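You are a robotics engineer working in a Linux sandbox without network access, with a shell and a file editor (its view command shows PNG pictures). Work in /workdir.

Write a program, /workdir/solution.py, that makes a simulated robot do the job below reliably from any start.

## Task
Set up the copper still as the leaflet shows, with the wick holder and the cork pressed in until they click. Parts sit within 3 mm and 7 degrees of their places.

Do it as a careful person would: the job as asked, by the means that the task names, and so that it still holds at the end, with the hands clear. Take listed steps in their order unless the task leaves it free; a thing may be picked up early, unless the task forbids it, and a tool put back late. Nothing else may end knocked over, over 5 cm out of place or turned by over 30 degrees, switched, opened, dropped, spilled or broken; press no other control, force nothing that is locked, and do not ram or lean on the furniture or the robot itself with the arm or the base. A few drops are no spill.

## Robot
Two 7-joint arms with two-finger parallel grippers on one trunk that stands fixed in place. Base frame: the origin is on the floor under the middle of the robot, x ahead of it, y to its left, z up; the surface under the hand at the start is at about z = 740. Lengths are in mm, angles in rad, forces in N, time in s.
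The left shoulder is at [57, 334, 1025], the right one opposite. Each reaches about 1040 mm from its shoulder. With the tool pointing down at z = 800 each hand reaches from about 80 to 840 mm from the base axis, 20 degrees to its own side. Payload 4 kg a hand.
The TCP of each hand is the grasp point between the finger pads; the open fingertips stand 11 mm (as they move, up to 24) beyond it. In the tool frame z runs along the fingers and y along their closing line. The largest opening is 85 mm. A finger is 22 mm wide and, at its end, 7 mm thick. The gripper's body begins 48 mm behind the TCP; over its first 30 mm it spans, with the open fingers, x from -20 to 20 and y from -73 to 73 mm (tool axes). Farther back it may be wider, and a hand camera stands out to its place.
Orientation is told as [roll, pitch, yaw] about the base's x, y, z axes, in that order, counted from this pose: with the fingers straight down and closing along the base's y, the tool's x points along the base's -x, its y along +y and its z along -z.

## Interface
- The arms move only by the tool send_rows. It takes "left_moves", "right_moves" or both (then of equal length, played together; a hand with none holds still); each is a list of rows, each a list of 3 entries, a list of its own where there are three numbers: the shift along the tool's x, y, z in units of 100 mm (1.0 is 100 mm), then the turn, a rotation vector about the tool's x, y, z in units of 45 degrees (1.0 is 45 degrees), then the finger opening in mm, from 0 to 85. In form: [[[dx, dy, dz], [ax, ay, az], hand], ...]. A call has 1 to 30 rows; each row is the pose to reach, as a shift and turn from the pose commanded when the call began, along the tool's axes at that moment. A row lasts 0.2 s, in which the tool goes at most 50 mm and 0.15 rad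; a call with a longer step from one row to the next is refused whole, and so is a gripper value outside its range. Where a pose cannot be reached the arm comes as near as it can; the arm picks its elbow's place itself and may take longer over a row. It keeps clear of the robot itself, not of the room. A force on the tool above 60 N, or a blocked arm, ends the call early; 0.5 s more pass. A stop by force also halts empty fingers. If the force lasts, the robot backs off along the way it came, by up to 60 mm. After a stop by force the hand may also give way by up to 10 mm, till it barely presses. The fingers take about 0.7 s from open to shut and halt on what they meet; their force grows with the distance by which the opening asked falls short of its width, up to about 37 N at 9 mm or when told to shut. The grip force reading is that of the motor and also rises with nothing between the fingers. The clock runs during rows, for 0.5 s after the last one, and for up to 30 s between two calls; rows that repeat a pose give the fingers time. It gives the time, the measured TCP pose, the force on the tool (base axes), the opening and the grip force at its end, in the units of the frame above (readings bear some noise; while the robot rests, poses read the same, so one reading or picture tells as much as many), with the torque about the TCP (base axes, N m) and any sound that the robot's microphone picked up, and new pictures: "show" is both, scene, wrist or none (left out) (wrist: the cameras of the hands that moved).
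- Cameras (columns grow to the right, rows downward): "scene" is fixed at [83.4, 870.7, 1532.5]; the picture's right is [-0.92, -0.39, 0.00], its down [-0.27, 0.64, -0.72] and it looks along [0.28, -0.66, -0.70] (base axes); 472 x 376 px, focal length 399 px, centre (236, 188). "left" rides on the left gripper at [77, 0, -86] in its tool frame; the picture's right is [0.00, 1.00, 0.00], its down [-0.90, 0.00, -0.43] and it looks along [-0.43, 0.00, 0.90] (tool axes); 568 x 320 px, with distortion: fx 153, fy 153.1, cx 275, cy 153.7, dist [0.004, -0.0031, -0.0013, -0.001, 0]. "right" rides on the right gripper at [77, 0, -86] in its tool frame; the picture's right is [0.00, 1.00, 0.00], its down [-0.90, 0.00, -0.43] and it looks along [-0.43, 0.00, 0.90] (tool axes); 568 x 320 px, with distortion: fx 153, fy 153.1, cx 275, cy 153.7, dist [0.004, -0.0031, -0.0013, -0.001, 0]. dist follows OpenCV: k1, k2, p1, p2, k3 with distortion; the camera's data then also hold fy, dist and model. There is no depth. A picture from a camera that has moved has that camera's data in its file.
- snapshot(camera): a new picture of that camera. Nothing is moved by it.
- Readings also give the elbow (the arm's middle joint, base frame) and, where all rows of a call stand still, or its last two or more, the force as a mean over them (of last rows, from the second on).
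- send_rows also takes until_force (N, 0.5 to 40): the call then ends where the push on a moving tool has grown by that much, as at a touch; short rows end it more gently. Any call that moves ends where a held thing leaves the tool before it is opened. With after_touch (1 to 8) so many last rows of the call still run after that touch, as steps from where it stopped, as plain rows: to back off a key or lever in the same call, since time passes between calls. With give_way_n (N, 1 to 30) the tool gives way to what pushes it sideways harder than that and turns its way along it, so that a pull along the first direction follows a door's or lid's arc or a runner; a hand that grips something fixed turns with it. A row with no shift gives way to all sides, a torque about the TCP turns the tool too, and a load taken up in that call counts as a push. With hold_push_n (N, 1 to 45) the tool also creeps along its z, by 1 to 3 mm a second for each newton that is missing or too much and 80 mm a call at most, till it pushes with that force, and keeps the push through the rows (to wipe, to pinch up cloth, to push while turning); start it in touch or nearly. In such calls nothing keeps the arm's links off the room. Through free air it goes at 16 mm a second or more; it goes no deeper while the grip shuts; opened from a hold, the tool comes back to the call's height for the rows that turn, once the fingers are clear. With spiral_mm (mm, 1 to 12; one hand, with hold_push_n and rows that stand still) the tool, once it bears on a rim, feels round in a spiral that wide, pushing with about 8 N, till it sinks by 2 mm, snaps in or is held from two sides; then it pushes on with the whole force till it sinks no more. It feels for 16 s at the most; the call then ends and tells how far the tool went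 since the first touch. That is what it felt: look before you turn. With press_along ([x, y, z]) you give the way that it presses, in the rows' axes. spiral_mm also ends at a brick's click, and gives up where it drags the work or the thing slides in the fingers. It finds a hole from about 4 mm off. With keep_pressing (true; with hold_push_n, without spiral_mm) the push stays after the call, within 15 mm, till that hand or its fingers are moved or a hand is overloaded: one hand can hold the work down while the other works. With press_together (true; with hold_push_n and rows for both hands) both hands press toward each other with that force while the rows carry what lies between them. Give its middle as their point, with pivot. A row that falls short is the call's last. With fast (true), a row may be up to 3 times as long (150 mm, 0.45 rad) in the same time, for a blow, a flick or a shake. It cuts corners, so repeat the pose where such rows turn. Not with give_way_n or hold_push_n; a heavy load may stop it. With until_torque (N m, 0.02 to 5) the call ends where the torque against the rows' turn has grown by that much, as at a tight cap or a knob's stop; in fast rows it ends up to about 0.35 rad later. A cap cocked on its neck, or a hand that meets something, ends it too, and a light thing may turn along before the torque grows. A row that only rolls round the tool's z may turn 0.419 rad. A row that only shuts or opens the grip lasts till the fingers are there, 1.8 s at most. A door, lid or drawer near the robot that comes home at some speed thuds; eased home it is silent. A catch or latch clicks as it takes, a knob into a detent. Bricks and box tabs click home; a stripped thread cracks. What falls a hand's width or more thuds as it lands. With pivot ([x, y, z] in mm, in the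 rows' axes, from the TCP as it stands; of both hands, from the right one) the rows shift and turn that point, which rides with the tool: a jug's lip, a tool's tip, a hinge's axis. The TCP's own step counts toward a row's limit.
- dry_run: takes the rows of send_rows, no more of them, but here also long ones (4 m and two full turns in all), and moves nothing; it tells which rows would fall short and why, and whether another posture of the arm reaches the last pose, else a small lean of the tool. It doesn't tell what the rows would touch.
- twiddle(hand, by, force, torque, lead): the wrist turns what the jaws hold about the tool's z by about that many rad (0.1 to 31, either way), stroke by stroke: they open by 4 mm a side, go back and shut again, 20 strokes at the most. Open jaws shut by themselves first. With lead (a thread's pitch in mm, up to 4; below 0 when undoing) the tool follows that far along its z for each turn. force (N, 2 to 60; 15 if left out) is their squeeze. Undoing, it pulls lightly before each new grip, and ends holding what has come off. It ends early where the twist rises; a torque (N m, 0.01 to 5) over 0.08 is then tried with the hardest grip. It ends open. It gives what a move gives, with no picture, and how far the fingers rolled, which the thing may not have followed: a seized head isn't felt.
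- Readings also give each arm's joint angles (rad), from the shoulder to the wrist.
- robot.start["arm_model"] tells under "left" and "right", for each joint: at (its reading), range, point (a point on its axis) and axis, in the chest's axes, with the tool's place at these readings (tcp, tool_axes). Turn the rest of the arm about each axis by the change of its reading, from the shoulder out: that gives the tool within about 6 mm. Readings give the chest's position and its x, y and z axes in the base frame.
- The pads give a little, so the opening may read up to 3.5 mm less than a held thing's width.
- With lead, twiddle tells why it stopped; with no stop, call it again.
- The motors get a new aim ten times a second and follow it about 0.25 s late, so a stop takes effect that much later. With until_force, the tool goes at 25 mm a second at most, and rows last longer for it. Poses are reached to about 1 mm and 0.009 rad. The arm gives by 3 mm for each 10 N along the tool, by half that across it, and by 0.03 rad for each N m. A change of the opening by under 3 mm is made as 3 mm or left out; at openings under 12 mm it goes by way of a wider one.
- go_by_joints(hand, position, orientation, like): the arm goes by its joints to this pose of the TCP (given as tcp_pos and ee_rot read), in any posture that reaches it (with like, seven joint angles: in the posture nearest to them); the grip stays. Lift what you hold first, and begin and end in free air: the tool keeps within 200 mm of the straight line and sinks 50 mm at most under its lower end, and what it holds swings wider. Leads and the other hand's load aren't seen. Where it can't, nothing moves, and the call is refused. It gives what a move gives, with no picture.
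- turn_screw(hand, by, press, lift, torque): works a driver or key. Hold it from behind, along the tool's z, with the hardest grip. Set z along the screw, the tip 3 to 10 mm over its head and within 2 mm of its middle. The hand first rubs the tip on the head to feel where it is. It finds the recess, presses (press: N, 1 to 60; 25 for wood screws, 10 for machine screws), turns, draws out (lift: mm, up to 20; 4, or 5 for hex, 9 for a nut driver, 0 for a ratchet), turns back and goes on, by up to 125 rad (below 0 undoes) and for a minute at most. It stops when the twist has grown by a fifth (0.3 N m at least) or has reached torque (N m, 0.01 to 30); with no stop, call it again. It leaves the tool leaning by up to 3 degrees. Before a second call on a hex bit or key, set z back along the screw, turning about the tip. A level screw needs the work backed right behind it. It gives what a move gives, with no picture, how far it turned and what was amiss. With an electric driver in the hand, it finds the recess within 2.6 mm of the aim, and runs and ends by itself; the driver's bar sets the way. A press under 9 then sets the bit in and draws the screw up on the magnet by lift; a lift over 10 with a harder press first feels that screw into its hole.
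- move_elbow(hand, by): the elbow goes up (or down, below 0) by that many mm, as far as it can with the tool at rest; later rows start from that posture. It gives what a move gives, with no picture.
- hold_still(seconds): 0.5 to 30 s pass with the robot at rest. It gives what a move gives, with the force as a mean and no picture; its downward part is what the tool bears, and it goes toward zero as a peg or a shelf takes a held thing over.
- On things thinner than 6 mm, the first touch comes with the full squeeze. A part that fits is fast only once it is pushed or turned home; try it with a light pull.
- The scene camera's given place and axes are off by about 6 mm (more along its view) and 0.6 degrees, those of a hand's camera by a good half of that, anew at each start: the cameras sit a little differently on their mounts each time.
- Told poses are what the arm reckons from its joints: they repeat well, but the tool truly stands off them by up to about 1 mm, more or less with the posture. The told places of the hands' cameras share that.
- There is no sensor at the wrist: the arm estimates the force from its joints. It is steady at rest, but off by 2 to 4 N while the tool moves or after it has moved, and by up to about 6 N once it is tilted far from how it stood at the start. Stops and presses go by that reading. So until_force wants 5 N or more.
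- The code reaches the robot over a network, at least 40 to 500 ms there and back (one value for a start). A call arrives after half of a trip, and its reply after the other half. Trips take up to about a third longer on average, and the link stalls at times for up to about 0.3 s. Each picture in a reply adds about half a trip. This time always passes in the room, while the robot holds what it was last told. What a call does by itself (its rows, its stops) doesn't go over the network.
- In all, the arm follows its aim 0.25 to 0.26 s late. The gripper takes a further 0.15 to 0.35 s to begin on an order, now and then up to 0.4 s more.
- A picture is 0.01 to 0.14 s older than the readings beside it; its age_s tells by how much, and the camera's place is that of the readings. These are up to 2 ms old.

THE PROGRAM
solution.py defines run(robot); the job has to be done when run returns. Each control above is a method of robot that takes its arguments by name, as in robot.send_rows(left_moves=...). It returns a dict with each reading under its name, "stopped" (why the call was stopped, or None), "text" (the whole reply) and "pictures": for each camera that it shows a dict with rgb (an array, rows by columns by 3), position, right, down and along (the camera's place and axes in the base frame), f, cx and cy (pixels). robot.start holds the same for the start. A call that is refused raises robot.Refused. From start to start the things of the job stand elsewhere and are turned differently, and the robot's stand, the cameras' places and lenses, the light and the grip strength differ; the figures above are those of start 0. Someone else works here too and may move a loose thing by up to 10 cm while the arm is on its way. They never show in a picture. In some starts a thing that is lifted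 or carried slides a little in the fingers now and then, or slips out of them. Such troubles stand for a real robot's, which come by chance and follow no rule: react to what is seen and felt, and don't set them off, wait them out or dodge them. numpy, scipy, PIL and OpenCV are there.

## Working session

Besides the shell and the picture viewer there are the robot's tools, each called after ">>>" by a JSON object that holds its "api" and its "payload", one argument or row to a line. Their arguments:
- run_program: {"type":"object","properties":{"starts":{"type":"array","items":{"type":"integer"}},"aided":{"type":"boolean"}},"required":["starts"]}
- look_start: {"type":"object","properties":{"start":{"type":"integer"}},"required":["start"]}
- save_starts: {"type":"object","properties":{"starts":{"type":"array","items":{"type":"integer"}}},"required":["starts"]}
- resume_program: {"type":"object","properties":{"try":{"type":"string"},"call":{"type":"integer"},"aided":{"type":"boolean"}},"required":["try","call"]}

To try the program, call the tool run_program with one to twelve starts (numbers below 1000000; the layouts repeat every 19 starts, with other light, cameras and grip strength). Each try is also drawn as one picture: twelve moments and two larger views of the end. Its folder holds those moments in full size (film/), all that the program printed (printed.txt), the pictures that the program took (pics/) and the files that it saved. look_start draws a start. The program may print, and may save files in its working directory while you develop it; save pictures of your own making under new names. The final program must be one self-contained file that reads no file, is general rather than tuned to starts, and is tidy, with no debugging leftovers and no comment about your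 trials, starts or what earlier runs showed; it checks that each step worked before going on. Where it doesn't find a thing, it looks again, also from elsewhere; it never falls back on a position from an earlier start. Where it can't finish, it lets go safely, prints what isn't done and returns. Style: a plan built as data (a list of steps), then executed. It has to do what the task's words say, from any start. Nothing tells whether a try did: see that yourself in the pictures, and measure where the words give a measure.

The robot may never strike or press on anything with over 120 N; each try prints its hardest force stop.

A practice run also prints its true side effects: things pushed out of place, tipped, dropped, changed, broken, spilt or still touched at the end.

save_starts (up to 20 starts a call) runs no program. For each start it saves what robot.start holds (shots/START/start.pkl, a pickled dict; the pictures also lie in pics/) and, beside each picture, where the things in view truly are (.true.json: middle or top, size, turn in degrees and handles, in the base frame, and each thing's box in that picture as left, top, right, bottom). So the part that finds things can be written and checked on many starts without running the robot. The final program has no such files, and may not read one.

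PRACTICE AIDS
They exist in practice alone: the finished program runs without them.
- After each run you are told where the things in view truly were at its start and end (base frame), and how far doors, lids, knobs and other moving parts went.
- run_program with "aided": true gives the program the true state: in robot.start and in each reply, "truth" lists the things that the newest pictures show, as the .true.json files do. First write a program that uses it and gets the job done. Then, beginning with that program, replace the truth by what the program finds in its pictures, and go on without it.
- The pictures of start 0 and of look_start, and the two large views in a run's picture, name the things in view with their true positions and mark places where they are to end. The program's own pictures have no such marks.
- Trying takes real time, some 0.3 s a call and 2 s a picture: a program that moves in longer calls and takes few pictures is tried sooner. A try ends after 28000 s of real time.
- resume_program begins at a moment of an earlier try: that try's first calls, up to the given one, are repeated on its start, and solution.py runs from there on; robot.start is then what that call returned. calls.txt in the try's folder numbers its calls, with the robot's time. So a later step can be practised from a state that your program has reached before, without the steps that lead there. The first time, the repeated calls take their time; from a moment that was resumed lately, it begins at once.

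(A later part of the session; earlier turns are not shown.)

```bash
cd /workdir && cat src/85_build.py; cat dev/rec.py dev/e7.py mk.sh
```

```text
# ---------------------------------------------------------------- handling the parts

def mouth_of(thing):
    """The piece of a thing that takes the next part, and the middle of its top in the thing's frame."""
    piece = PIPE_HEAD if thing.shape is PIPE else thing.shape
    return piece, np.r_[piece.lathes[0].origin[:2], piece.points[:, 2].max()]


class Builder(Crew):
    """Carries out the steps of the plan."""

    def __init__(self, robot):
        super().__init__(robot)
        self.plan = None      # the newest transfer
        self.relayed = set()      # the parts that have been set down on their way

    def nominal(self, name):
        return self.room.things["board"].pose @ pose(next(step.seat for step in PLAN if step.part == name))

    # -- looking closely

    def sight(self, thing, shape, shots, turns, span):
        """Corrects a thing's pose by pictures of it or of a piece of it; tells whether it shows there."""
        place, support = fit_widely(shape, thing.pose, shots, self.others(thing), turns, span)
        note("sight", thing.name, round(support, 2), place[:3, 3] - thing.pose[:3, 3], round(np.degrees(turn_vector(place[:3, :3] @ thing.pose[:3, :3].T)[2]), 1), show=[(thing.name, place)], shots=len(shots))  # DEV
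        if support > 0.3:
            thing.put(place)
        return support > 0.3

    def sight_board(self, hand, shot):
        board = self.room.things["board"]
        place, support = max((fit(BOARD, board.pose, [shot], (slack, slack, 2, 0, 0, slack / 300), self.others(board), spreads)
                              for slack, spreads in ((3, NARROW), (8, (9, *WIDE)))),
                             key=itemgetter(1))
        note("sight", "board", round(support, 2), place[:3, 3] - board.pose[:3, 3], round(np.degrees(wrap(yaw_of(place) - yaw_of(board.pose))), 1), show=[("board", place)])  # DEV
        if support < 0.3:
            self.find_board(hand)
            raise Trouble("the board has been moved")
        self.move_board(place)

    def locate(self, hand, thing, facing):
        """Looks at a loose thing and its neighbours from close above, and corrects its pose."""
        top = np.r_[thing.middle[:2], thing.body.high[2]]
        shots = [hand.look_at(top, 110 + thing.shape.reach / 2, slant, facing) for slant in (0.0, 0.55)]
        if not self.sight(thing, thing.shape, shots, KINDS[thing.name].period_at(thing.pose) > 0, 6):
            self.lose(thing)
        self.take_stock(shots[:1])

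    def measure(self, hand, step, facing):
        """The pose in which a part fits the things that are to take it, as this hand's camera sees them."""
        if step.onto == ("board",):
            shot = hand.look_at(carry(self.room.things["board"].pose, (*step.seat[:2], 25)), 140, 0.0, facing)
            self.sight_board(hand, shot)
            self.take_stock([shot])
            return self.nominal(step.part)
        should, are = [], []
        for parent in (self.room.things[name] for name in step.onto):
            piece, mouth = mouth_of(parent)
            shot = hand.look_at(carry(parent.pose, mouth), 140, 0.0, facing)
            self.sight_board(hand, shot)
            self.take_stock([shot])
            if not self.sight(parent, piece, [shot], False, 3):
                raise Trouble(f"the {parent.name} is no longer in its place")
            should.append(carry(self.nominal(parent.name), mouth) * (1, 1, 0))
            are.append(carry(parent.pose, mouth) * (1, 1, 0))
            note("parent", parent.name, (are[-1] - should[-1])[:2])  # DEV
        centre, off = np.mean(should, 0), np.mean(are, 0) - np.mean(should, 0)
        yaw = np.cross(should - centre, np.subtract(are, should))[:, 2].sum() / (np.square(should - centre).sum() + 1)
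        return moved(self.nominal(step.part), np.r_[off, UP * yaw], centre)

    def inspect(self, hand, thing):
        """Makes sure that a thing sits where it was fitted, if need be from more sides; corrects its pose."""
        hand.take_turn()
        shots, turns = [hand.look()], KINDS[thing.name].period > 0
        for slant, yaw in ((0.0, 0.0), (0.6, 1.5), (0.6, -1.5)):
            top = np.r_[thing.middle[:2], thing.body.high[2]]
            shots.append(hand.look_at(top, 125, slant, heading_of(shots[0].tool) + yaw))
            if not slant:
                self.sight_board(hand, shots[-1])
            for slack, spreads in ((2, NARROW), (4, WIDE)):
                place, support = fit(thing.shape, thing.pose, shots, (slack, slack, 2, 0.04, 0.04, slack / 40 * turns),
                                     self.others(thing), spreads)
                off = carry(place, thing.shape.middle) - thing.middle
                note("inspect", round(support, 2), "moved", off, "off", place[:3, 3] - self.nominal(thing.name)[:3, 3], "tilt", round(np.degrees(tilt_of(place)), 1), show=[(thing.name, place)], shots=len(shots))  # DEV
                if support > 0.35 and np.hypot(*off[:2]) < 3.5 and abs(off[2]) < 5 and tilt_of(place) < 0.09:
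                    thing.put(pose(thing.pose[:3, 3] + off * (1, 1, 0), yaw=yaw_of(place)))
                    return
        self.fitted.remove(thing.name)
        thing.put(place)
        if support < 0.35:
            self.lose(thing)
        raise Trouble(f"the {thing.name} does not sit in its place")

    # -- taking

    def choose(self, thing, step):
        """The next transfer that brings a thing toward its seat, and whether it gets there with it.
        What is to be pressed home is stood up first, so that the fingers can take it from above."""
        rise, here = step.depth + 28, Site(self.room, thing, thing.pose)
        if step.clicks and tilt_of(thing.pose) > 0.1:
            there, direct = None, plan_standing_up(self.hands, thing, here, 12)
        else:
            there = Site(self.room, thing, self.nominal(step.part), rise)
            direct = plan_transfer(self.hands, here, there, 12)
        awkward = not direct or direct.start.cost > 2 and thing.name not in self.relayed
        rough = awkward and plan_relay(self.hands, thing, here, there, direct.cost + 1 if direct else 18) or direct
        if not rough:
            raise Trouble(f"there is no way to take the {thing.name}")
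        hand, final = rough.hand, bool(there) and rough is direct
        if final:
            there = Site(self.room, thing, self.measure(hand, step, heading_of(rough.end.place @ rough.hold.tool)), rise)
        else:
            there = Site(self.room, thing, rough.end.place)
        self.locate(hand, thing, heading_of(rough.start.place @ rough.hold.tool))
        plan = plan_transfer([hand], Site(self.room, thing, thing.pose), there, 16)
        if not plan:
            raise Trouble(f"the {thing.name} lies otherwise than it seemed")
        note("plan", "" if final else "relay", plan.hand.name, np.array([plan.hold.cost, plan.start.cost, plan.end.cost]), "tilts", np.degrees([np.pi - tilt_of(b.place @ plan.hold.tool) for b in (plan.start, plan.end)]).round(), "w", plan.hold.width, plan.start.opening, plan.end.opening)  # DEV
        return plan, final

    def pick(self, thing, plan):
        hand, hold, place = plan.hand, plan.hold, plan.start.place
        tool, hand.opening = place @ hold.tool, plan.start.opening
        hand.travel(hand.clear_above(tool, 20))
        seen, support = fit(thing.shape, place, [hand.look()], 3 * ON_TABLE, self.others(thing))
        note("hover", round(support, 2), (seen[:3, 3] - place[:3, 3]) @ tool[:3, :3], show=[(thing.name, seen)])  # DEV
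        if support < 0.2 or np.linalg.norm(seen[:3, 3] - place[:3, 3]) > 4:
            self.lose(thing)
            raise Trouble(f"the {thing.name} has been moved")
        if hand.feel_to(tool, 5, 9) > 2.5:
            hand.rise()
            self.lose(thing)
            raise Trouble(f"the fingers met something on their way to the {thing.name}")
        e0 = (hand.pose[:3, 3] - tool[:3, 3]) @ tool[:3, :3]  # DEV
        hand.grip(0)
        note("grip", e0, (hand.pose[:3, 3] - tool[:3, 3]) @ tool[:3, :3], "gap", round(hand.gap - hold.width, 1), hand.reading("force"))  # DEV
        if not -4.5 < hand.gap - hold.width < 3:
            hand.grip(plan.start.opening)
            hand.rise()
            self.lose(thing)
            raise Trouble(f"the fingers did not get the {thing.name}")
        planned, seen = inverse(hold.tool), inverse(hand.pose) @ shifted(place, (seen - place)[:3, 3] / 2)
        miss = np.r_[carry(seen, hold.pivot) - carry(planned, hold.pivot), turn_vector(seen[:3, :3] @ planned[:3, :3].T)]
        hand.hold = moved(planned, miss * (1, 0, 1, 0, 1, 0), carry(planned, hold.pivot))      # the pads align the rest
        hand.load = self.room.things.pop(thing.name)
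        self.unracked.add(thing.name)
        self.plan = plan
        note("gripped")  # DEV
        hand.rise()
        self.follow_slip(hand, hand.look())

    def follow_slip(self, hand, shot):
        """Corrects how the load sits in the fingers if a picture shows that it has slid; tells whether it has."""
        thing, plan = hand.load, self.plan
        pull = shot.tool[:3, :3] @ -(plan.start.place @ plan.hold.tool)[2, :3]
        place = slip_of(shot, thing.shape, thing.pose, plan.hold.pivot, pull)
        note("hold", "slid" if place is not None else "", "gap", round(hand.gap - plan.hold.width, 1), show=[(thing.name, thing.pose if place is None else place)])  # DEV
        if place is not None:
            thing.put(place)
            hand.hold = inverse(shot.tool) @ place
        return place is not None

    # -- setting down

    def bring_over(self, hand, place, height):
        """Holds the load above a place, by a height at least; returns the tool's pose for that place."""
        thing = hand.load
        for _ in range(3):
            hand.travel(hand.clear_above(place @ inverse(hand.hold), height))
            shot = hand.look()
            if not self.follow_slip(hand, shot):
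                break
        frame = pose(carry(thing.pose, self.plan.hold.pivot), shot.tool[:3, :3])
        seen = fit(thing.shape, thing.pose, [shot], (0.2, 1, 0.2, 0.005, 0.005, 0.005), (), (2, 1.5, 1, 1), frame)[0]
        aside = carry(inverse(frame) @ seen, self.plan.hold.pivot)[1]
        note("aside", round(aside, 1))  # DEV
        hand.hold = shifted(hand.hold, (0, aside, 0))
        return place @ inverse(hand.hold)

    def lower(self, hand, tool, depth, enough):
        """Lowers the load into what takes it by a depth, till the tool is near enough to its pose.
        Where the load meets a rim, it feels round for the way in.  Returns how far above the pose it ends."""
        hand.feel_to(shifted(tool, UP * (depth + 3)), 5, 9)
        left = hand.feel_to(shifted(tool, -UP * 5), 1.3, 6) - 5
        note("insert", "err", (hand.pose[:3, 3] - tool[:3, 3])[:2], "left", round(left, 1), hand.reading("force"), hand.reading("torque") * 100, hand.link.readings["stopped"] is not None)  # DEV
        for remedy, above in ((partial(hand.push, 8), enough), (hand.wiggle, enough),
                              (partial(hand.push, 8, spiral_mm=4), max(enough, 0.4 * depth))):
            if depth and left > above:
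                t0 = hand.link.readings["t"]  # DEV
                remedy()
                left = hand.pose[2, 3] - tool[2, 3]
                note("wiggle" if remedy == hand.wiggle else "spiral" if remedy.keywords else "push", hand.pose[:3, 3] - tool[:3, 3], hand.reading("force"), round(hand.link.readings["t"] - t0), said(hand.link.readings))  # DEV
        return left

    def let_go(self, hand, place, opening):
        thing, hand.load = hand.load, None
        thing.put(place)
        self.room.add(thing)
        hand.grip(opening)
        hand.rise()

    def set_down(self, hand, place, opening):
        """Leaves the load at a place on the table or in a rack."""
        depth = 10 * (carry(place, hand.load.shape.points)[:, 2].min() > TABLE + 5)
        self.lower(hand, self.bring_over(hand, place, 15), depth, 2.5)
        self.let_go(hand, place, opening)

    def put_back(self, hand):
        """Leaves the load where it was taken or, if that can't be, on an open spot."""
        thing, start = hand.load, self.plan.start
        places = [start.place] if carry(start.place, thing.shape.points)[:, 2].min() < TABLE + 25 else []
        for way, spot, yaw in itertools.product((start.place, thing.pose), free_spots(self.room, thing), range(6)):
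            place = pose(rotation=turn(UP * yaw) @ way[:3, :3])
            points = carry(place, thing.shape.points)
            places.append(shifted(place, np.r_[spot - points.mean(0)[:2], TABLE - points[:, 2].min()]))
        for place in places:
            tool = place @ inverse(hand.hold)
            if hand.has_room(tool, start.opening) and hand.route(hand.clear_above(tool, 15), 10):
                note("TROUBLE", "put back", places.index(place) if 0 else "")  # DEV
                self.set_down(hand, place, start.opening)
                return
        raise Trouble(f"there is no place for the {thing.name}")

    # -- fitting

    def insert(self, hand, step, berth):
        """Brings the load into its seat and, if it is one that clicks, tries to press it home at once."""
        thing, tool = hand.load, self.bring_over(hand, berth.place, step.depth + 4)
        if not hand.has_room(shifted(tool, UP * 2 * step.clicks), berth.opening):
            raise Trouble(f"the {step.part} has slid too far in the fingers")
        enough = 5.0 if step.clicks else min(2.5, 0.6 * step.depth)
        if not -3.5 < self.lower(hand, tool, step.depth, enough) < enough:
            raise Trouble(f"the {step.part} does not go in")
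        if step.clicks:
            hand.push(22)
            note("push20", hand.pose[:3, 3] - tool[:3, 3], hand.reading("force"), said(hand.link.readings))  # DEV
        self.fitted.append(thing.name)
        self.let_go(hand, berth.place, berth.opening)

    def press(self, hand, thing):
        """Pushes a part home with the shut fingertips."""
        top = carry(thing.pose, mouth_of(thing)[1]) + UP * fingertip(0)
        hand.opening = 0
        tools = [pose(top, tool_axes(heading_of(hand.aim) + yaw, lean))
                 for lean in (0, 0.2, -0.2, 0.4, -0.4) for yaw in np.array([0, 1, -1, 2, -2, 3, -3, 4, -4, 6]) * np.pi / 6]
        tool = next((tool for tool in tools if hand.ease(hand.chain.posture(shifted(tool, UP * 25))) > LEEWAY + 0.1), None)
        if tool is None:
            raise Trouble(f"the {thing.name} is out of reach")
        hand.travel(hand.clear_above(tool, 15))
        left = hand.feel_to(shifted(tool, -UP * 8), 2, 7) - 8
        before = said(hand.link.readings)  # DEV
        hand.push(40)
        note("press", round(left, 1), round(hand.pose[2, 3] - tool[2, 3], 1), hand.reading("force"), before, said(hand.link.readings))  # DEV
        hand.rise()
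        hand.opening = 30

    def fetch(self, step):
        """Brings a part into its seat, or else to where it can be taken better."""
        thing = self.room.things[step.part]
        plan, final = self.choose(thing, step)
        self.pick(thing, plan)
        if final:
            self.insert(plan.hand, step, plan.end)
        else:
            self.relayed.add(thing.name)
            self.set_down(plan.hand, plan.end.place, plan.end.opening)

    def confirm(self, step, clicks):
        """Makes sure that a part sits in its seat, and presses it home if it should have clicked and has not."""
        hand, thing = self.plan.hand, self.room.things[step.part]
        self.inspect(hand, thing)
        if step.clicks and self.link.clicks == clicks:
            self.press(hand, thing)
            self.inspect(hand, thing)
            if self.link.clicks == clicks:
                self.fitted.remove(thing.name)
                raise Trouble(f"the {step.part} does not click")

    def set_right(self):
        """After a mishap: frees the hands, and finds what has gone astray."""
        for hand in self.hands:
            if not hand.is_parked and (hand.adrift or hand.clearance(hand.aim, hand.boxes()) < ROOMY):
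                hand.rise()
            if hand.load:
                self.put_back(hand)
        if self.room.missing:
            self.seek()

    def carry_out(self, step):
        note("STEP", step.part)  # DEV
        trouble, clicks = Trouble(f"the {step.part} does not get to its place"), self.link.clicks
        for hand in self.hands:
            hand.failures = 0
        for _ in range(ATTEMPTS):
            try:
                self.set_right()
                if step.part not in self.room.things:
                    self.room.missing[self.rack_of(step.part)], self.room.floor = None, TABLE + TALLEST
                    self.seek()
                if step.part not in self.room.things:
                    trouble = Trouble(f"the {step.part} is not to be found")
                    break
                if step.part not in self.fitted:
                    self.fetch(step)
                if step.part in self.fitted:
                    return self.confirm(step, clicks)
            except Trouble as reason:
                trouble = reason
                for hand in self.hands:
                    hand.failures += not hand.is_parked
                note("TROUBLE", reason)  # DEV
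        raise trouble

    def withdraw(self):
        """Puts down what a hand still holds and takes both away from the table."""
        for hand in sorted(self.hands, key=lambda hand: hand.is_parked):
            if self.room and not hand.is_parked:
                for action in (hand.rise, lambda: hand.load and self.put_back(hand), hand.park):
                    with contextlib.suppress(Trouble):
                        action()


def run(robot):
    builder = Builder(robot)
    try:
        builder.survey()
        for step in PLAN:
            builder.carry_out(step)
        print("The still is set up.")
    except Trouble as reason:
        print(f"Given up, as {reason}. Not fitted:", ", ".join(step.part for step in PLAN if step.part not in builder.fitted))
    finally:
        builder.withdraw()


import pickle as _pk, time as _time
np.set_printoptions(precision=1, suppress=True, linewidth=200, floatmode='fixed')
_REC=[None]
class Rec:
    """records all calls"""
    def __init__(s,robot):
        s._r=robot;s.start=robot.start;s.Refused=robot.Refused;s.tag='';s.f=open('log.pkl','wb');s.last=robot.start;s.n=0;s.put(('start',{},robot.start));_REC[0]=s;s.crew=None;s.txt=open('notes.txt','w')
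    def put(s,x): _pk.dump(x,s.f);s.f.flush()
    def __getattr__(s,n):
        f=getattr(s._r,n)
        def g(**kw):
            t=_time.time();r=f(**kw);r['real']=_time.time()-t;r['tag']=s.tag;s.n+=1
            if 'left_tcp_pos' not in r: s.put((n,kw,{**{k:v for k,v in s.last.items() if k.startswith(('left_','right_','t'))},**r,'noread':1}))
            else: s.last=r;s.put((n,kw,r))
            return r
        return g
def state_of(c):
    return dict(fix={h.name:h.mount.fix for h in c.hands},table=c.room.table,things={k:t.pose for k,t in c.room.things.items()},opening={h.name:h.opening for h in c.hands},home={h.name:h.is_parked for h in c.hands},loads={h.name:(h.load.name,h.hold,c.plan.hold.pivot) for h in c.hands if h.load})
def note(*a,**k):
    s=_REC[0]
    if not s: return
    line=' '.join(str(x) for x in (s.n,)+a);print(line,file=s.txt,flush=True)
    if a[0] in('TROUBLE','seek','END','slip'): print(line)
    s.put(('note',dict(k,line=line,what=a[0],state=state_of(s.crew) if s.crew and s.crew.room else None),{}))
def said(r): return [l for l in r["text"].split("\n") if not l.startswith(("left_", "right_", "chest", "t:","left j","right j"))]
import os as _os
_K=int((_os.getcwd().split('start')+['0'])[1]);_rng=np.random.default_rng(_K)
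def OFFSET(): return np.zeros(3)


_run=run
def run(robot):
    import traceback
    t0=_time.process_time();rec=Rec(robot);init=Builder.__init__;sv=Builder.survey
    def i2(s,r): init(s,r);rec.crew=s
    def s2(s): sv(s);note('END','survey cpu',round(_time.process_time()-t0),set(LOOSE)-set(s.room.things) or '')
    Builder.__init__=i2;Builder.survey=s2
    try: _run(rec)
    except Exception as e: note('END',repr(e),traceback.format_exc())
    note('END','fitted',len(rec.crew.fitted),'cpu',round(_time.process_time()-t0),'t',rec.last['t'])
#!/bin/bash
cd /workdir; cat src/*.py dev/rec.py "$@" > solution.py; python3 -m py_compile solution.py
```

```bash
cd /workdir; cat ed.py; cat t24.py all24.sh; cat t20.py
```

```text
def sub(f,a,b,n=1):
    f='/workdir/src/'+f if not f.startswith(('/','dev')) else f
    s=open(f).read();assert s.count(a)>=1,(f,a);open(f,'w').write(s.replace(a,b) if n==0 else s.replace(a,b,n))
def cut(f,a,b,new):
    f='/workdir/src/'+f
    s=open(f).read();i=s.index(a);j=s.index(b,i+1) if b else len(s);open(f,'w').write(s[:i]+new+s[j:])
# dry run of motion on the fake robot (no vision)
from t20 import *
import vt,fake,t20
G=Builder.carry_out.__globals__
G['fit']=lambda shape,place,*a,**k:(place,.7);G['fit_widely']=lambda shape,place,*a,**k:(place,.7);G['home_in']=lambda kind,place,*a,**k:(.7,place);G['slip_of']=lambda *a:None;G['gone_from']=lambda *a:False
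G['Shot']=lambda pic,tool,gap,mount,h:type('S',(),{'tool':tool})
def nt(*a,**k):
    if a[0]=='STEP': nt.s=a[1]
    if a[0]=='plan' and a[1]: print('   relay',nt.s,a[2:6])
    if a[0]=='TROUBLE': import traceback;e=a[1];print('  ',nt.s,*a[1:],[(x.name,x.lineno) for x in traceback.extract_tb(e.__traceback__)][2:] if isinstance(e,Exception) else '');nt.n+=1
    if nt.n>2: raise KeyError
G['note']=nt
G['said']=lambda r:''
def prep(k):
    f,c=setup(k);c.__class__=Builder;c.plan=None;c.relayed=set();nt.n=0
    f.r['left_force']=f.r['right_force']=[0,0,0];f.r['stopped']=None;f.r['left_torque']=f.r['right_torque']=[0,0,0]
    for h in c.hands: h.settle_elbow(h.home)
    def pick(thing,plan): f.width=plan.hold.width;Builder.pick(c,thing,plan)
    def lower(hand,tool,depth,enough): hand.feel_to(tool,5,9);c.link.clicks+=len(c.fitted)%2;return 0
    def press(hand,thing): Builder.press(c,hand,thing);c.link.clicks+=1
    c.pick=pick;c.lower=lower;c.press=press
    return f,c
if __name__=='__main__':
  for k in map(int,sys.argv[1:]):
    f,c=prep(k);t=time.time()
    try:
        for st in PLAN: c.carry_out(st)
        c.withdraw()
    except (Trouble,KeyError) as e: print('  ',st.part,'FAILED',[h.aim[:3,3].round() for h in c.hands])
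    print(k,f.n,'calls',round(f.t),'sim s',round(time.time()-t),'cpu','elbow',getattr(f,'elb',0),flush=True)
export OMP_NUM_THREADS=1 OPENBLAS_NUM_THREADS=1; (timeout 560 python3 t24.py 0 1 2 3 4 5 6 7 8 > o1.txt 2>&1 &  timeout 560 python3 t24.py 9 10 11 12 13 14 15 16 17 18 > o2.txt 2>&1; wait); cat o1.txt o2.txt
from fake import *
from sv import RUNS
def setup(k):
    f=Fake(k);c=Crew(f);P=pickle.load(open(rundir(RUNS[k])+'/parts.pkl','rb'));fx,tb,ps=pickle.load(open(rundir(RUNS[k])+'/room2.pkl','rb'))
    c.know_table(tb);r=c.room;r.floor=TABLE+15
    for n,p in P.items():
        if n=='leaflet': r.add(Thing(n,LEAFLET,p,8))
        elif n=='board': r.add(Thing(n,BOARD,p))
        elif n in RACKS:
            r.add(Thing(n,RACKS[n][0],p))
            for m,at in RACKS[n][1].items(): r.add(Thing(m,KINDS[m].shape,p@pose(at)))
        else: r.add(Thing(n,KINDS[n].shape,p))
    return f,c
if __name__=='__main__':
  t=time.time();
  for k in map(int,sys.argv[1:]):
    f,c=setup(k);out=[];T=time.time()
    for st in PLAN:
        th=c.room.things[st.part];goal=c.room.things['board'].pose@pose(st.seat);t=time.time()
        A,B=Site(c.room,th,th.pose),Site(c.room,th,shifted(goal,UP*3.5*st.clicks),st.depth+25);tr=plan_transfer(c.hands,A,B,12)
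        D=lambda tr:f'{tr.hand.name[0]} {tr.hold.cost:.1f}+{tr.start.cost:.1f}+{tr.end.cost:.1f} '+'/'.join('%.0f'%np.degrees(np.arccos(min(1,-(x.place@tr.hold.tool)[2,2]))) for x in(tr.start,tr.end))
        if not tr or tr.cost>3.6 or time.time()-t>2:
            o=f'{st.part[:5]} '+(D(tr) if tr else 'NONE')
            if not tr or tr.start.cost>1.5:
                re=plan_relay(c.hands,th,A,B,tr.cost+1.5 if tr else 18);o+=' RELAY '+(D(re)+f' w{re.hold.width:.0f} ={re.total:.1f}' if re else 'NONE')
            out.append(o+f' {time.time()-t:.0f}s')
        th.put(goal)
    print(k,f'{time.time()-T:.0f}s','; '.join(out),flush=True)
```

```bash
cd /workdir && cat t65.py t66.py t54.py t64.py; cat fake.py; cat nv.py vt.py; ls dev runs | head -120
```

```text
# drift under push vs joint compliance model
from vt import *
D=[]
for d in sorted(glob.glob('runs/01[456]_*')):
    log=readlog(d[5:]);n=0;step='';last=None;s=log[0][2]
    ch={h:Chain(s['arm_model'][h],np.array(s['chest position'])) for h in('left','right')}
    for name,k,r in log:
        if name=='note':
            if k['what']=='STEP': step=k['line'].split(' ',2)[2]
            continue
        n+=name!='start'
        if k.get('hold_push_n',0)>15:
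            h='left' if 'left_moves' in k else 'right';q=np.array(r[h+'_joint angles']);T,P,A=ch[h].forward(q)
            J=np.vstack([np.cross(A,T[:3,3]-P).T,A.T]);F=np.array(r[h+'_force']);dp=np.subtract(r[h+'_tcp_pos'],last[h+'_tcp_pos'])
            D.append((d[5:],n,step,J,F,np.array(last[h+'_force']),dp,np.subtract(q,last[h+'_joint angles']),k['hold_push_n'],r.get('heard'),r['stopped'],np.array(r[h+'_torque']),T,r[h+'_grasp_force'],k[h+'_moves'][0][2],ch[h].shoulder))
        if name!='snapshot': last=r
pickle.dump(D,open('push.pkl','wb'))
for x in D:
    run,n,step,J,F,F0,dp,dq,f,heard,st,M,T,g,op,sh=x;out=unit((T[:3,3]-sh)*(1,1,0));side=np.cross(UP,out)
    C=J[:3]@J[:3].T
    print(run,n,step[:4],f,'g',g,'F',np.array([F@out,F@side,F[2]]).round(1),'F0 %.1f'%F0[2],'dp',np.array([dp@out,dp@side,dp[2]]).round(1),'r %.0f'%np.linalg.norm((T[:3,3]-sh)[:2]),'z %.0f'%T[2,3],'tilt %.0f'%(180-np.degrees(tilt_of(T))),'C %.2f'%(out@C[:,2]/C[2,2]),heard or '',(st or '')[30:55])
# coil picks: hold, grip force, weight, slips
from vt import *
for d in sorted(glob.glob('runs/01[56]_*')):
    log=readlog(d[5:]);n=0;step='';last=None;line=''
    for name,k,r in log:
        if name=='note':
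            w=k['what']
            if w=='STEP': step=k['line'].split(' ',2)[2]
            if step!='coil': continue
            if w=='gripped':
                h,(nm,hold,piv)=next(iter(k['state']['loads'].items()));T=toolpose(last,h);f0=last[h+'_force']
                a=hold[:3,2];x,_,z=carry(hold,piv)
                print(f'\n{d[5:]} {n} g{last[h+"_grasp_force"]:.0f} w{last[h+"_finger_gap"]:.0f} pivot z{piv[2]:.0f} at x{x:.0f} z{z:.0f} axis {np.degrees(np.arctan2(a[0],-a[2])):.0f}',end='')
            if w=='slip': print(' slip',' '.join(k['line'].split()[2:]),end='')
            if w=='insert': print(' ins',k['line'].split('left')[1].split()[0],end='')
            continue
        n+=name!='start'
        if name!='snapshot': last=r
from vt import *
for run in sys.argv[1:]:
 for d in sorted(glob.glob(f'runs/{run}_*')):
  log=readlog(d[5:]);n=0;step='';last=None;pick=None
  for name,k,r in log:
    if name=='note':
        if k['what']=='STEP': step=k['line'].split(' ',2)[2]
        if k['what']=='gripped' or k['line'].split()[1:3]==['hold','gripped']: pick=last
        continue
    n+=name!='start'
    if 'left the tool' in (r.get('stopped') or '') or 'thud' in str(r.get('heard')):
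        h='left' if 'left_moves' in k or k.get('hand')=='left' else 'right'
        print(d[5:],n,step,name,(r['stopped'] or '')[8:70],r.get('heard'),'from pick',np.round(np.subtract(r[h+'_tcp_pos'],pick[h+'_tcp_pos'])) if pick else '','z',round(r[h+'_tcp_pos'][2]),'dt',round(r['t']-pick['t'],1) if pick else '')
    if name!='snapshot': last=r
# replay locate on logged pictures (top + hover)
from nv import *
T=[]
for run in sys.argv[1:]:
 for d in sorted(glob.glob(f'runs/{run}_*')+glob.glob(f'runs/{run}')):
  N,log=notes(d[5:]);step=None;new=None
  for n,k,pics in N:
    if k['what']=='STEP': step=k['line'].split(' ',2)[2]
    if k['what']=='sight' and k['show'][0][0]==step: new=(mkshot(pics[-1],k),k['state']['things'][step])
    if k['what']=='hover' and new:
        s,P=new;m=step;h=mkshot(pics[-1],k);oth=[Thing(x,shape_of(x),p) for x,p in k['state']['things'].items() if x!=m];sh=shape_of(m);t=KINDS[m].period_at(P)>0
        p,su=fit(sh,P,[s],(3,3,2,0,0,.1*t),oth);ray=carry(p,sh.middle)-s.eye;p=shifted(p,ray/ray[2]*(P-p)[2,3]);t0=time.time();p2,s2=fit_widely(sh,P,[s,h],oth,t,6);T.append(time.time()-t0)
        dd=carry(p2,sh.middle)-carry(p,sh.middle);dy=np.degrees(wrap(yaw_of(p2)-yaw_of(p)));new=None
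        if np.hypot(*dd[:2])>1.2 or abs(dy)>3 or s2<.45: print(d[9:],n,m,'%.2f>%.2f'%(su,s2),'vs plain',dd[:2].round(1),round(dy),'vs prior',(carry(p2,sh.middle)-carry(P,sh.middle))[:2].round(1))
print(len(T),np.percentile(T,[50,90,100]))
from vt import *
class Fake:
    class Refused(Exception): pass
    def __init__(f,k):
        s=f.start=pickle.load(open(f'/workdir/shots/{k%19}/start.pkl','rb'));f.r=dict(s);f.n=0;f.t=0
        f.ch={n:Chain(s['arm_model'][n],np.array(s['chest position'])) for n in('left','right')};f.q={n:f.ch[n].rest.copy() for n in f.ch};f.aim={n:f.ch[n].tool for n in f.ch}
    def set(f,n,P,g=None):
        f.aim[n]=P;f.r=dict(f.r);f.r.update({n+'_tcp_pos':P[:3,3].tolist(),n+'_ee_rot':Rotation.from_matrix(P[:3,:3]@tool_axes(0)).as_euler('xyz').tolist(),n+'_joint angles':f.q[n].tolist()})
        if g is not None: f.r[n+'_finger_gap']=g
    def send_rows(f,**k):
        f.n+=1
        for n in f.ch:
            if n+'_moves' not in k: continue
            A=L=f.aim[n];assert len(k[n+'_moves'])<=30;f.t+=.8+.2*len(k[n+'_moves'])
            for d,a,g in k[n+'_moves']:
                P=A@pose(np.array(d)*100,turn(np.array(a)*np.pi/4));q=f.ch[n].step(f.q[n],P)
                D=inverse(L)@P;assert np.linalg.norm(D[:3,3])<=50 and np.linalg.norm(turn_vector(D[:3,:3]))<=.15,D;L=P
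                if f.ch[n].leeway(q)<0: print('LEEWAY',n,P[:3,3].round(),q)
                if q is not None: f.q[n]=q
            f.set(n,P,g if g or not hasattr(f,"width") else f.width)
        return dict(f.r)
    def go_by_joints(f,hand,position,orientation,like):
        f.n+=1;f.t+=2;f.q[hand]=np.array(like);f.set(hand,pose(position,Rotation.from_euler('xyz',orientation).as_matrix()@tool_axes(0)));return dict(f.r)
    def snapshot(f,camera): f.n+=1;f.t+=.5;return {'pictures':f.start['pictures'],'text':''}

    def move_elbow(f,hand,by):
        f.n+=1;f.t+=2;f.elb=getattr(f,'elb',0)+1;q=f.ch[hand].posture(f.aim[hand])
        if q is not None: f.q[hand]=q
        f.set(hand,f.aim[hand]);return dict(f.r)
# python3 nv.py RUN regex [size] [from] [to] [raw]: sheet of the pictures that notes refer to
from vt import *
import re
def shape_of(n): return {'board':BOARD,'leaflet':LEAFLET,'leg rack':LEG_RACK,'pipe rack':PIPE_RACK}.get(n) or KINDS[n].shape
def notes(run):
    log=readlog(run);pics=[];out=[];n=0
    for name,k,r in log:
        if name=='note':
            out.append((n,k,pics[-3:]))
        else:
            n+=name!='start'
            for a,p in r.get('pictures',{}).items():
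                if a!='scene': pics.append((a,p,r))
    return out,log
def mkshot(x,k):
    a,p,r=x;s=Shot(p,toolpose(r,a),r[a+'_finger_gap'],Mount(k['state']['fix'][a]));s.arm=a;return s
if __name__=='__main__':
    ims=[];a=sys.argv;size=float(a[3]) if len(a)>3 else 0;lo,hi=(int(a[4]),int(a[5])) if len(a)>5 else (0,9999)
    for run in a[1].split(','):
      N,log=notes(run)
      for n,k,pics in N:
        if lo<=n<=hi and re.search(a[2],k['line']) and 'show' in k:
            for x in pics[-k.get('shots',1):]:
                s=mkshot(x,k);items=[(shape_of(m),p) for m,p in k['show']];sh,p=items[0]
                sz=size or np.clip(3.2*sh.reach*153/np.linalg.norm(s.eye-carry(p,sh.middle)),50,330)
                im=overlay(s,[] if len(a)>6 else items,carry(p,sh.middle),sz,300)
                cv2.putText(im,run[-2:]+' '+k['line'][:26],(2,12),0,.45,(255,255,255));ims.append(im)
    print(len(ims));sheet(ims[:24],min(6,len(ims)))
import pickle,glob,sys,time
import numpy as np
np.set_printoptions(precision=2,suppress=True,linewidth=160)
for f in sorted(glob.glob('/workdir/src/[0-9]*.py')): exec(compile(open(f).read(),f,'exec'))
def toolpose(r,n): return pose(r[n+'_tcp_pos'],Rotation.from_euler('xyz',r[n+'_ee_rot']).as_matrix()@np.diag([-1.,1,-1]))
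def rundir(run): return (glob.glob(f'/workdir/runs/{run}')+glob.glob(f'/workdir/runs/{run}_*'))[0]
def readlog(run):
    f=open(rundir(run)+'/log.pkl','rb');log=[]
    try:
        while 1: log.append(pickle.load(f))
    except (EOFError,pickle.UnpicklingError): pass
    return log[0] if isinstance(log[0],list) else log
def load(run):
    log=readlog(run);M={'left':Mount(),'right':Mount()};S=[]
    for i,(n,k,r) in enumerate(log):
        for a,p in r.get('pictures',{}).items():
            if a in M:
                s=Shot(p,toolpose(r,a),r[a+'_finger_gap'],M[a]);s.tag=r.get('tag','');s.arm=a;s.gap=r[a+'_finger_gap'];s.reply=r;s.i=i;S.append(s)
    return S,M,log
def overlay(shot,items,centre=None,size=60,out=420,gain=1.0):
    c=shot.project(carry(items[0][1],items[0][0].middle) if centre is None else np.array(centre,float))
    k=out/size;A=np.array([[k,0,out/2-k*c[0]],[0,k,out/2-k*c[1]]])
    im=cv2.warpAffine(shot.rgb[...,::-1],A,(out,out),flags=cv2.INTER_CUBIC)
    im=np.clip(255*(im/255.)**0.75*gain,0,255).astype('u1')
    for sh,pl in items:
        e=carry(inverse(pl),shot.eye)
        P,_,w=sh.outline(e,pl[2,:3],np.linalg.norm(e-sh.middle)/153/k*7)
        for (u,v),q in zip(shot.project(carry(pl,P))@A[:,:2].T+A[:,2],w):
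            if abs(u)<5000 and abs(v)<5000: cv2.circle(im,(int(u*8),int(v*8)),7,(255,255,0) if q>.5 else (255,0,255),-1,cv2.LINE_AA,3)
    return im
def sheet(ims,cols,name='a'):
    ims=list(ims)
    while len(ims)%cols: ims.append(ims[0]*0)
    cv2.imwrite(f'/workdir/v/{name}.png',np.vstack([np.hstack(ims[j:j+cols]) for j in range(0,len(ims),cols)]))
def note(*a,**k): pass
def said(r): return ''
def OFFSET(): return np.zeros(3)
dev:
base.py
e1.py
e2.py
e3.py
e4.py
e5.py
e6.py
e7.py
e8.py
e9.py
rec.py

runs:
002_start0
003_start0
004_start0
005_start0
006_start0
007_start0
008_start0
008_start1
008_start2
008_start3
009_start0
009_start8
010_start1
010_start10
010_start2
010_start3
010_start4
010_start5
010_start6
010_start7
010_start9
011_start11
011_start12
011_start13
011_start14
011_start15
011_start16
011_start17
011_start18
012_start5
012_start9
013_start14
013_start18
013_start20
013_start21
013_start5
013_start9
014_start1016
014_start1035
014_start1054
014_start1073
014_start14
014_start18
014_start5
015_start1035
015_start19
015_start20
015_start22
015_start27
015_start30
015_start32
015_start34
016_start100
016_start102
016_start105
016_start106
016_start108
016_start110
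016_start95
016_start98
```

```bash
cd /workdir && python3 t54.py 012 013 014 015 016; python3 t65.py | tail -50
```

```text
013_start20 385 coil send_rows in row 9 (left hand): the held thing left the tool; the comman None from pick [-112. -375.  261.] z 1043 dt 13.1
013_start20 386 coil send_rows  thud from pick [-267.   62.  288.] z 1069 dt 16.2
015_start1035 333 boiler send_rows in row 6 (left hand): the held thing left the tool; the comman thud from pick [-11. -45. 108.] z 922 dt 3.5
015_start1035 520 column send_rows in row 4 (right hand): the held thing left the tool; the comma thud from pick [  0. -13. 117.] z 906 dt 3.5
015_start1035 521 column send_rows  thud from pick [  0. -14. 127.] z 916 dt 4.3
015_start19 156 wick holder send_rows in row 4 (right hand): the held thing left the tool; the comma None from pick [ 154. -145.   47.] z 817 dt 28.1
016_start100 138 wick holder send_rows in row 11 (left hand): the held thing left the tool; the comma None from pick [ 21. 140.  71.] z 840 dt 4.6
016_start105 180 wick holder send_rows in row 3 (left hand): the held thing left the tool; the comman None from pick [-1.  0. 30.] z 805 dt 1.4
016_start108 486 tripod send_rows in row 5 (left hand): the held thing left the tool; the comman None from pick [  0.   0. 159.] z 994 dt 3.4
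016_start110 658 dome send_rows in row 4 (right hand): the held thing left the tool; the comma None from pick [ 0. -0. 46.] z 859 dt 1.5
016_start95 251 second leg send_rows in row 3 (right hand): the held thing left the tool; the comma None from pick [ 0.  0. 62.] z 866 dt 2.5
014_start14 159 wick 20 g 44.3 F [-1.8  2.8 19.2] F0 7.2 dp [ 0.6  0.1 -3.5] r 579 z 803 tilt 73 C 0.31 snap 
014_start14 166 wick 38 g 34.4 F [-13.2   2.7  39.4] F0 -0.4 dp [ 1.1 -0.  -0.9] r 587 z 825 tilt 1 C 0.59  
014_start14 525 cork 20 g 43.9 F [-2.5  1.9 19.4] F0 0.3 dp [ 0.   0.5 -2.9] r 585 z 1030 tilt 1 C 0.22 snap 
014_start14 532 cork 38 g 34.3 F [-4.   1.  37.9] F0 3.9 dp [-0.1 -0.1 -0.2] r 585 z 1043 tilt 1 C 0.20  
014_start18 165 wick 20 g 40.6 F [-5.7 -0.2 21.1] F0 8.0 dp [ 0.1 -0.3 -5.7] r 557 z 802 tilt 72 C 0.29 snap 
014_start18 172 wick 38 g 31.1 F [-12.2   0.3  38.1] F0 1.5 dp [ 0.9 -0.  -0.1] r 564 z 825 tilt 0 C 0.62  
014_start18 537 cork 20 g 41.0 F [-0.3  0.1 19.8] F0 2.2 dp [ 1.1 -0.7 -1.4] r 561 z 1038 tilt 1 C 0.24  
014_start18 544 cork 38 g 30.9 F [-8.4  2.5 39.1] F0 7.4 dp [ 0.1  0.7 -1.4] r 563 z 1042 tilt 1 C 0.23 snap 
014_start5 147 wick 20 g 22.6 F [-13.8   8.1  20.3] F0 8.6 dp [-2.2  1.6 -4.3] r 563 z 802 tilt 73 C 0.27 snap 
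014_start5 154 wick 38 g 13.2 F [-11.5   1.8  37.6] F0 3.2 dp [ 0.6  1.8 -1.1] r 571 z 825 tilt 1 C 0.61  
014_start5 534 cork 20 g 22.7 F [-1.2 -0.5 20. ] F0 3.5 dp [-0.1  0.1 -4.8] r 565 z 1029 tilt 1 C 0.24  
014_start5 541 cork 38 g 12.9 F [-4.6 -1.8 38. ] F0 3.0 dp [-0.5  0.2 -1.4] r 565 z 1041 tilt 1 C 0.22 snap 
015_start1035 178 wick 30 g 41.6 F [-9.5  1.  29.5] F0 7.6 dp [-1.  -0.7 -3.6] r 573 z 802 tilt 74 C 0.28 snap 
015_start19 155 wick 30 g 22.3 F [-11.3  13.6  29.7] F0 8.0 dp [ -0.5   8.1 -13.8] r 612 z 793 tilt 73 C 0.35 snap 
015_start20 154 wick 30 g 22.6 F [-3.2  3.4 28.9] F0 8.0 dp [ 0.5 -0.6 -4.8] r 502 z 801 tilt 74 C 0.24 snap 
015_start20 555 cork 30 g 22.6 F [-2.1 -1.7 20.1] F0 2.3 dp [  2.4  -1.  -13. ] r 601 z 1021 tilt 15 C 0.33 snap 
015_start22 163 wick 30 g 33.4 F [-3.6  2.3 30.5] F0 10.0 dp [ 0.4 -0.9 -3.3] r 524 z 802 tilt 74 C 0.26  
015_start22 169 wick 40 g 23.5 F [-13.4  -1.3  40.8] F0 2.6 dp [  0.2   0.4 -22.1] r 531 z 808 tilt 1 C 0.71  
015_start27 153 wick 30 g 40.3 F [-5.7 -2.8 29.2] F0 8.1 dp [ 0.6 -0.3 -4.6] r 611 z 802 tilt 73 C 0.32 snap 
015_start30 157 wick 30 g 32.5 F [-2.  -2.  28.9] F0 7.0 dp [ 0.4 -0.1 -5.2] r 456 z 801 tilt 73 C 0.21 snap 
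015_start34 247 wick 30 g 41.9 F [-4.3 -2.9 29.2] F0 6.0 dp [ 0.1 -0.9 -1.1] r 612 z 807 tilt 73 C 0.31  
015_start34 253 wick 40 g 31.3 F [-11.3   1.1  39.3] F0 0.8 dp [ 3.2 -0.4 -0.1] r 625 z 830 tilt 1 C 0.53  
016_start100 194 wick 22 g 33.3 F [-4.4 -0.1 20. ] F0 6.4 dp [ 1.7  0.2 -8.5] r 673 z 808 tilt 0 C 0.50 snap 
016_start100 608 cork 22 g 32.7 F [-4.4  1.8 22.8] F0 0.8 dp [ 0.3  0.1 -4.4] r 565 z 1031 tilt 1 C 0.25 snap 
016_start102 212 wick 22 g 41.1 F [-6.  -0.8 22.1] F0 6.8 dp [ 0.3 -0.3 -4.3] r 612 z 813 tilt 0 C 0.57 snap 
016_start102 642 cork 22 g 41.2 F [-2.2 -0.2 21.8] F0 2.8 dp [ 0.   0.4 -2.1] r 533 z 1033 tilt 1 C 0.28 snap 
016_start105 253 wick 22 g 21.9 F [-6.4  1.2 22. ] F0 8.2 dp [ 1.3 -0.  -9. ] r 689 z 808 tilt 1 C 0.48 snap 
016_start106 188 wick 22 g 31.7 F [-4.1 -3.5 21.7] F0 11.7 dp [ 1.   0.1 -0.4] r 462 z 815 tilt 1 C 0.81  
016_start106 197 wick 40 g 21.8 F [ 3.  -0.5 39.9] F0 2.6 dp [10.8 -0.4 -2. ] r 470 z 827 tilt 2 C 0.80  
016_start106 278 wick 22 g 31.7 F [-4.6 -0.1 21.6] F0 7.5 dp [ 0.4  0.2 -4.8] r 459 z 813 tilt 1 C 0.83 snap 
016_start106 701 cork 22 g 31.8 F [-2.6  1.5 21. ] F0 3.2 dp [ 0.2  0.  -3.6] r 459 z 1032 tilt 0 C 0.38 snap 
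016_start108 196 wick 22 g 21.7 F [-0.7  0.6 17.5] F0 8.3 dp [ 2.2 -0.6 -7. ] r 787 z 811 tilt 15 C 0.41  
016_start108 207 wick 40 g 17.7 F [0.3 2.3 2.9] F0 1.3 dp [ 9.3 -8.3 -8.4] r 794 z 822 tilt 25 C 0.39  : the arm was blocked; th
016_start108 275 wick 22 g 22.1 F [-3.8  1.2 19.7] F0 7.6 dp [ 1.2 -0.1 -8.5] r 785 z 809 tilt 15 C 0.41 snap 
016_start110 170 wick 22 g 22.7 F [-5.5 -0.8 22.5] F0 7.2 dp [ 0.9 -0.4 -8.5] r 615 z 808 tilt 0 C 0.58 snap 
016_start95 183 wick 22 g 24.1 F [-6.6  0.1 22.2] F0 8.8 dp [ 1.   0.3 -6.9] r 617 z 809 tilt 0 C 0.57 snap 
016_start98 192 wick 22 g 25.8 F [-4.1 -1.7 21.1] F0 6.8 dp [ 0.2 -0.5 -7.9] r 530 z 810 tilt 15 C 0.76 snap 
016_start98 584 cork 22 g 25.9 F [-3.3 -0.2 21.8] F0 1.5 dp [ 0.4 -0.3 -5.7] r 531 z 1031 tilt 15 C 0.28  
016_start98 593 cork 40 g 16.0 F [-7.3  0.4 40.9] F0 2.3 dp [-0.1 -0.1 -1.4] r 532 z 1043 tilt 1 C 0.27 snap 
```

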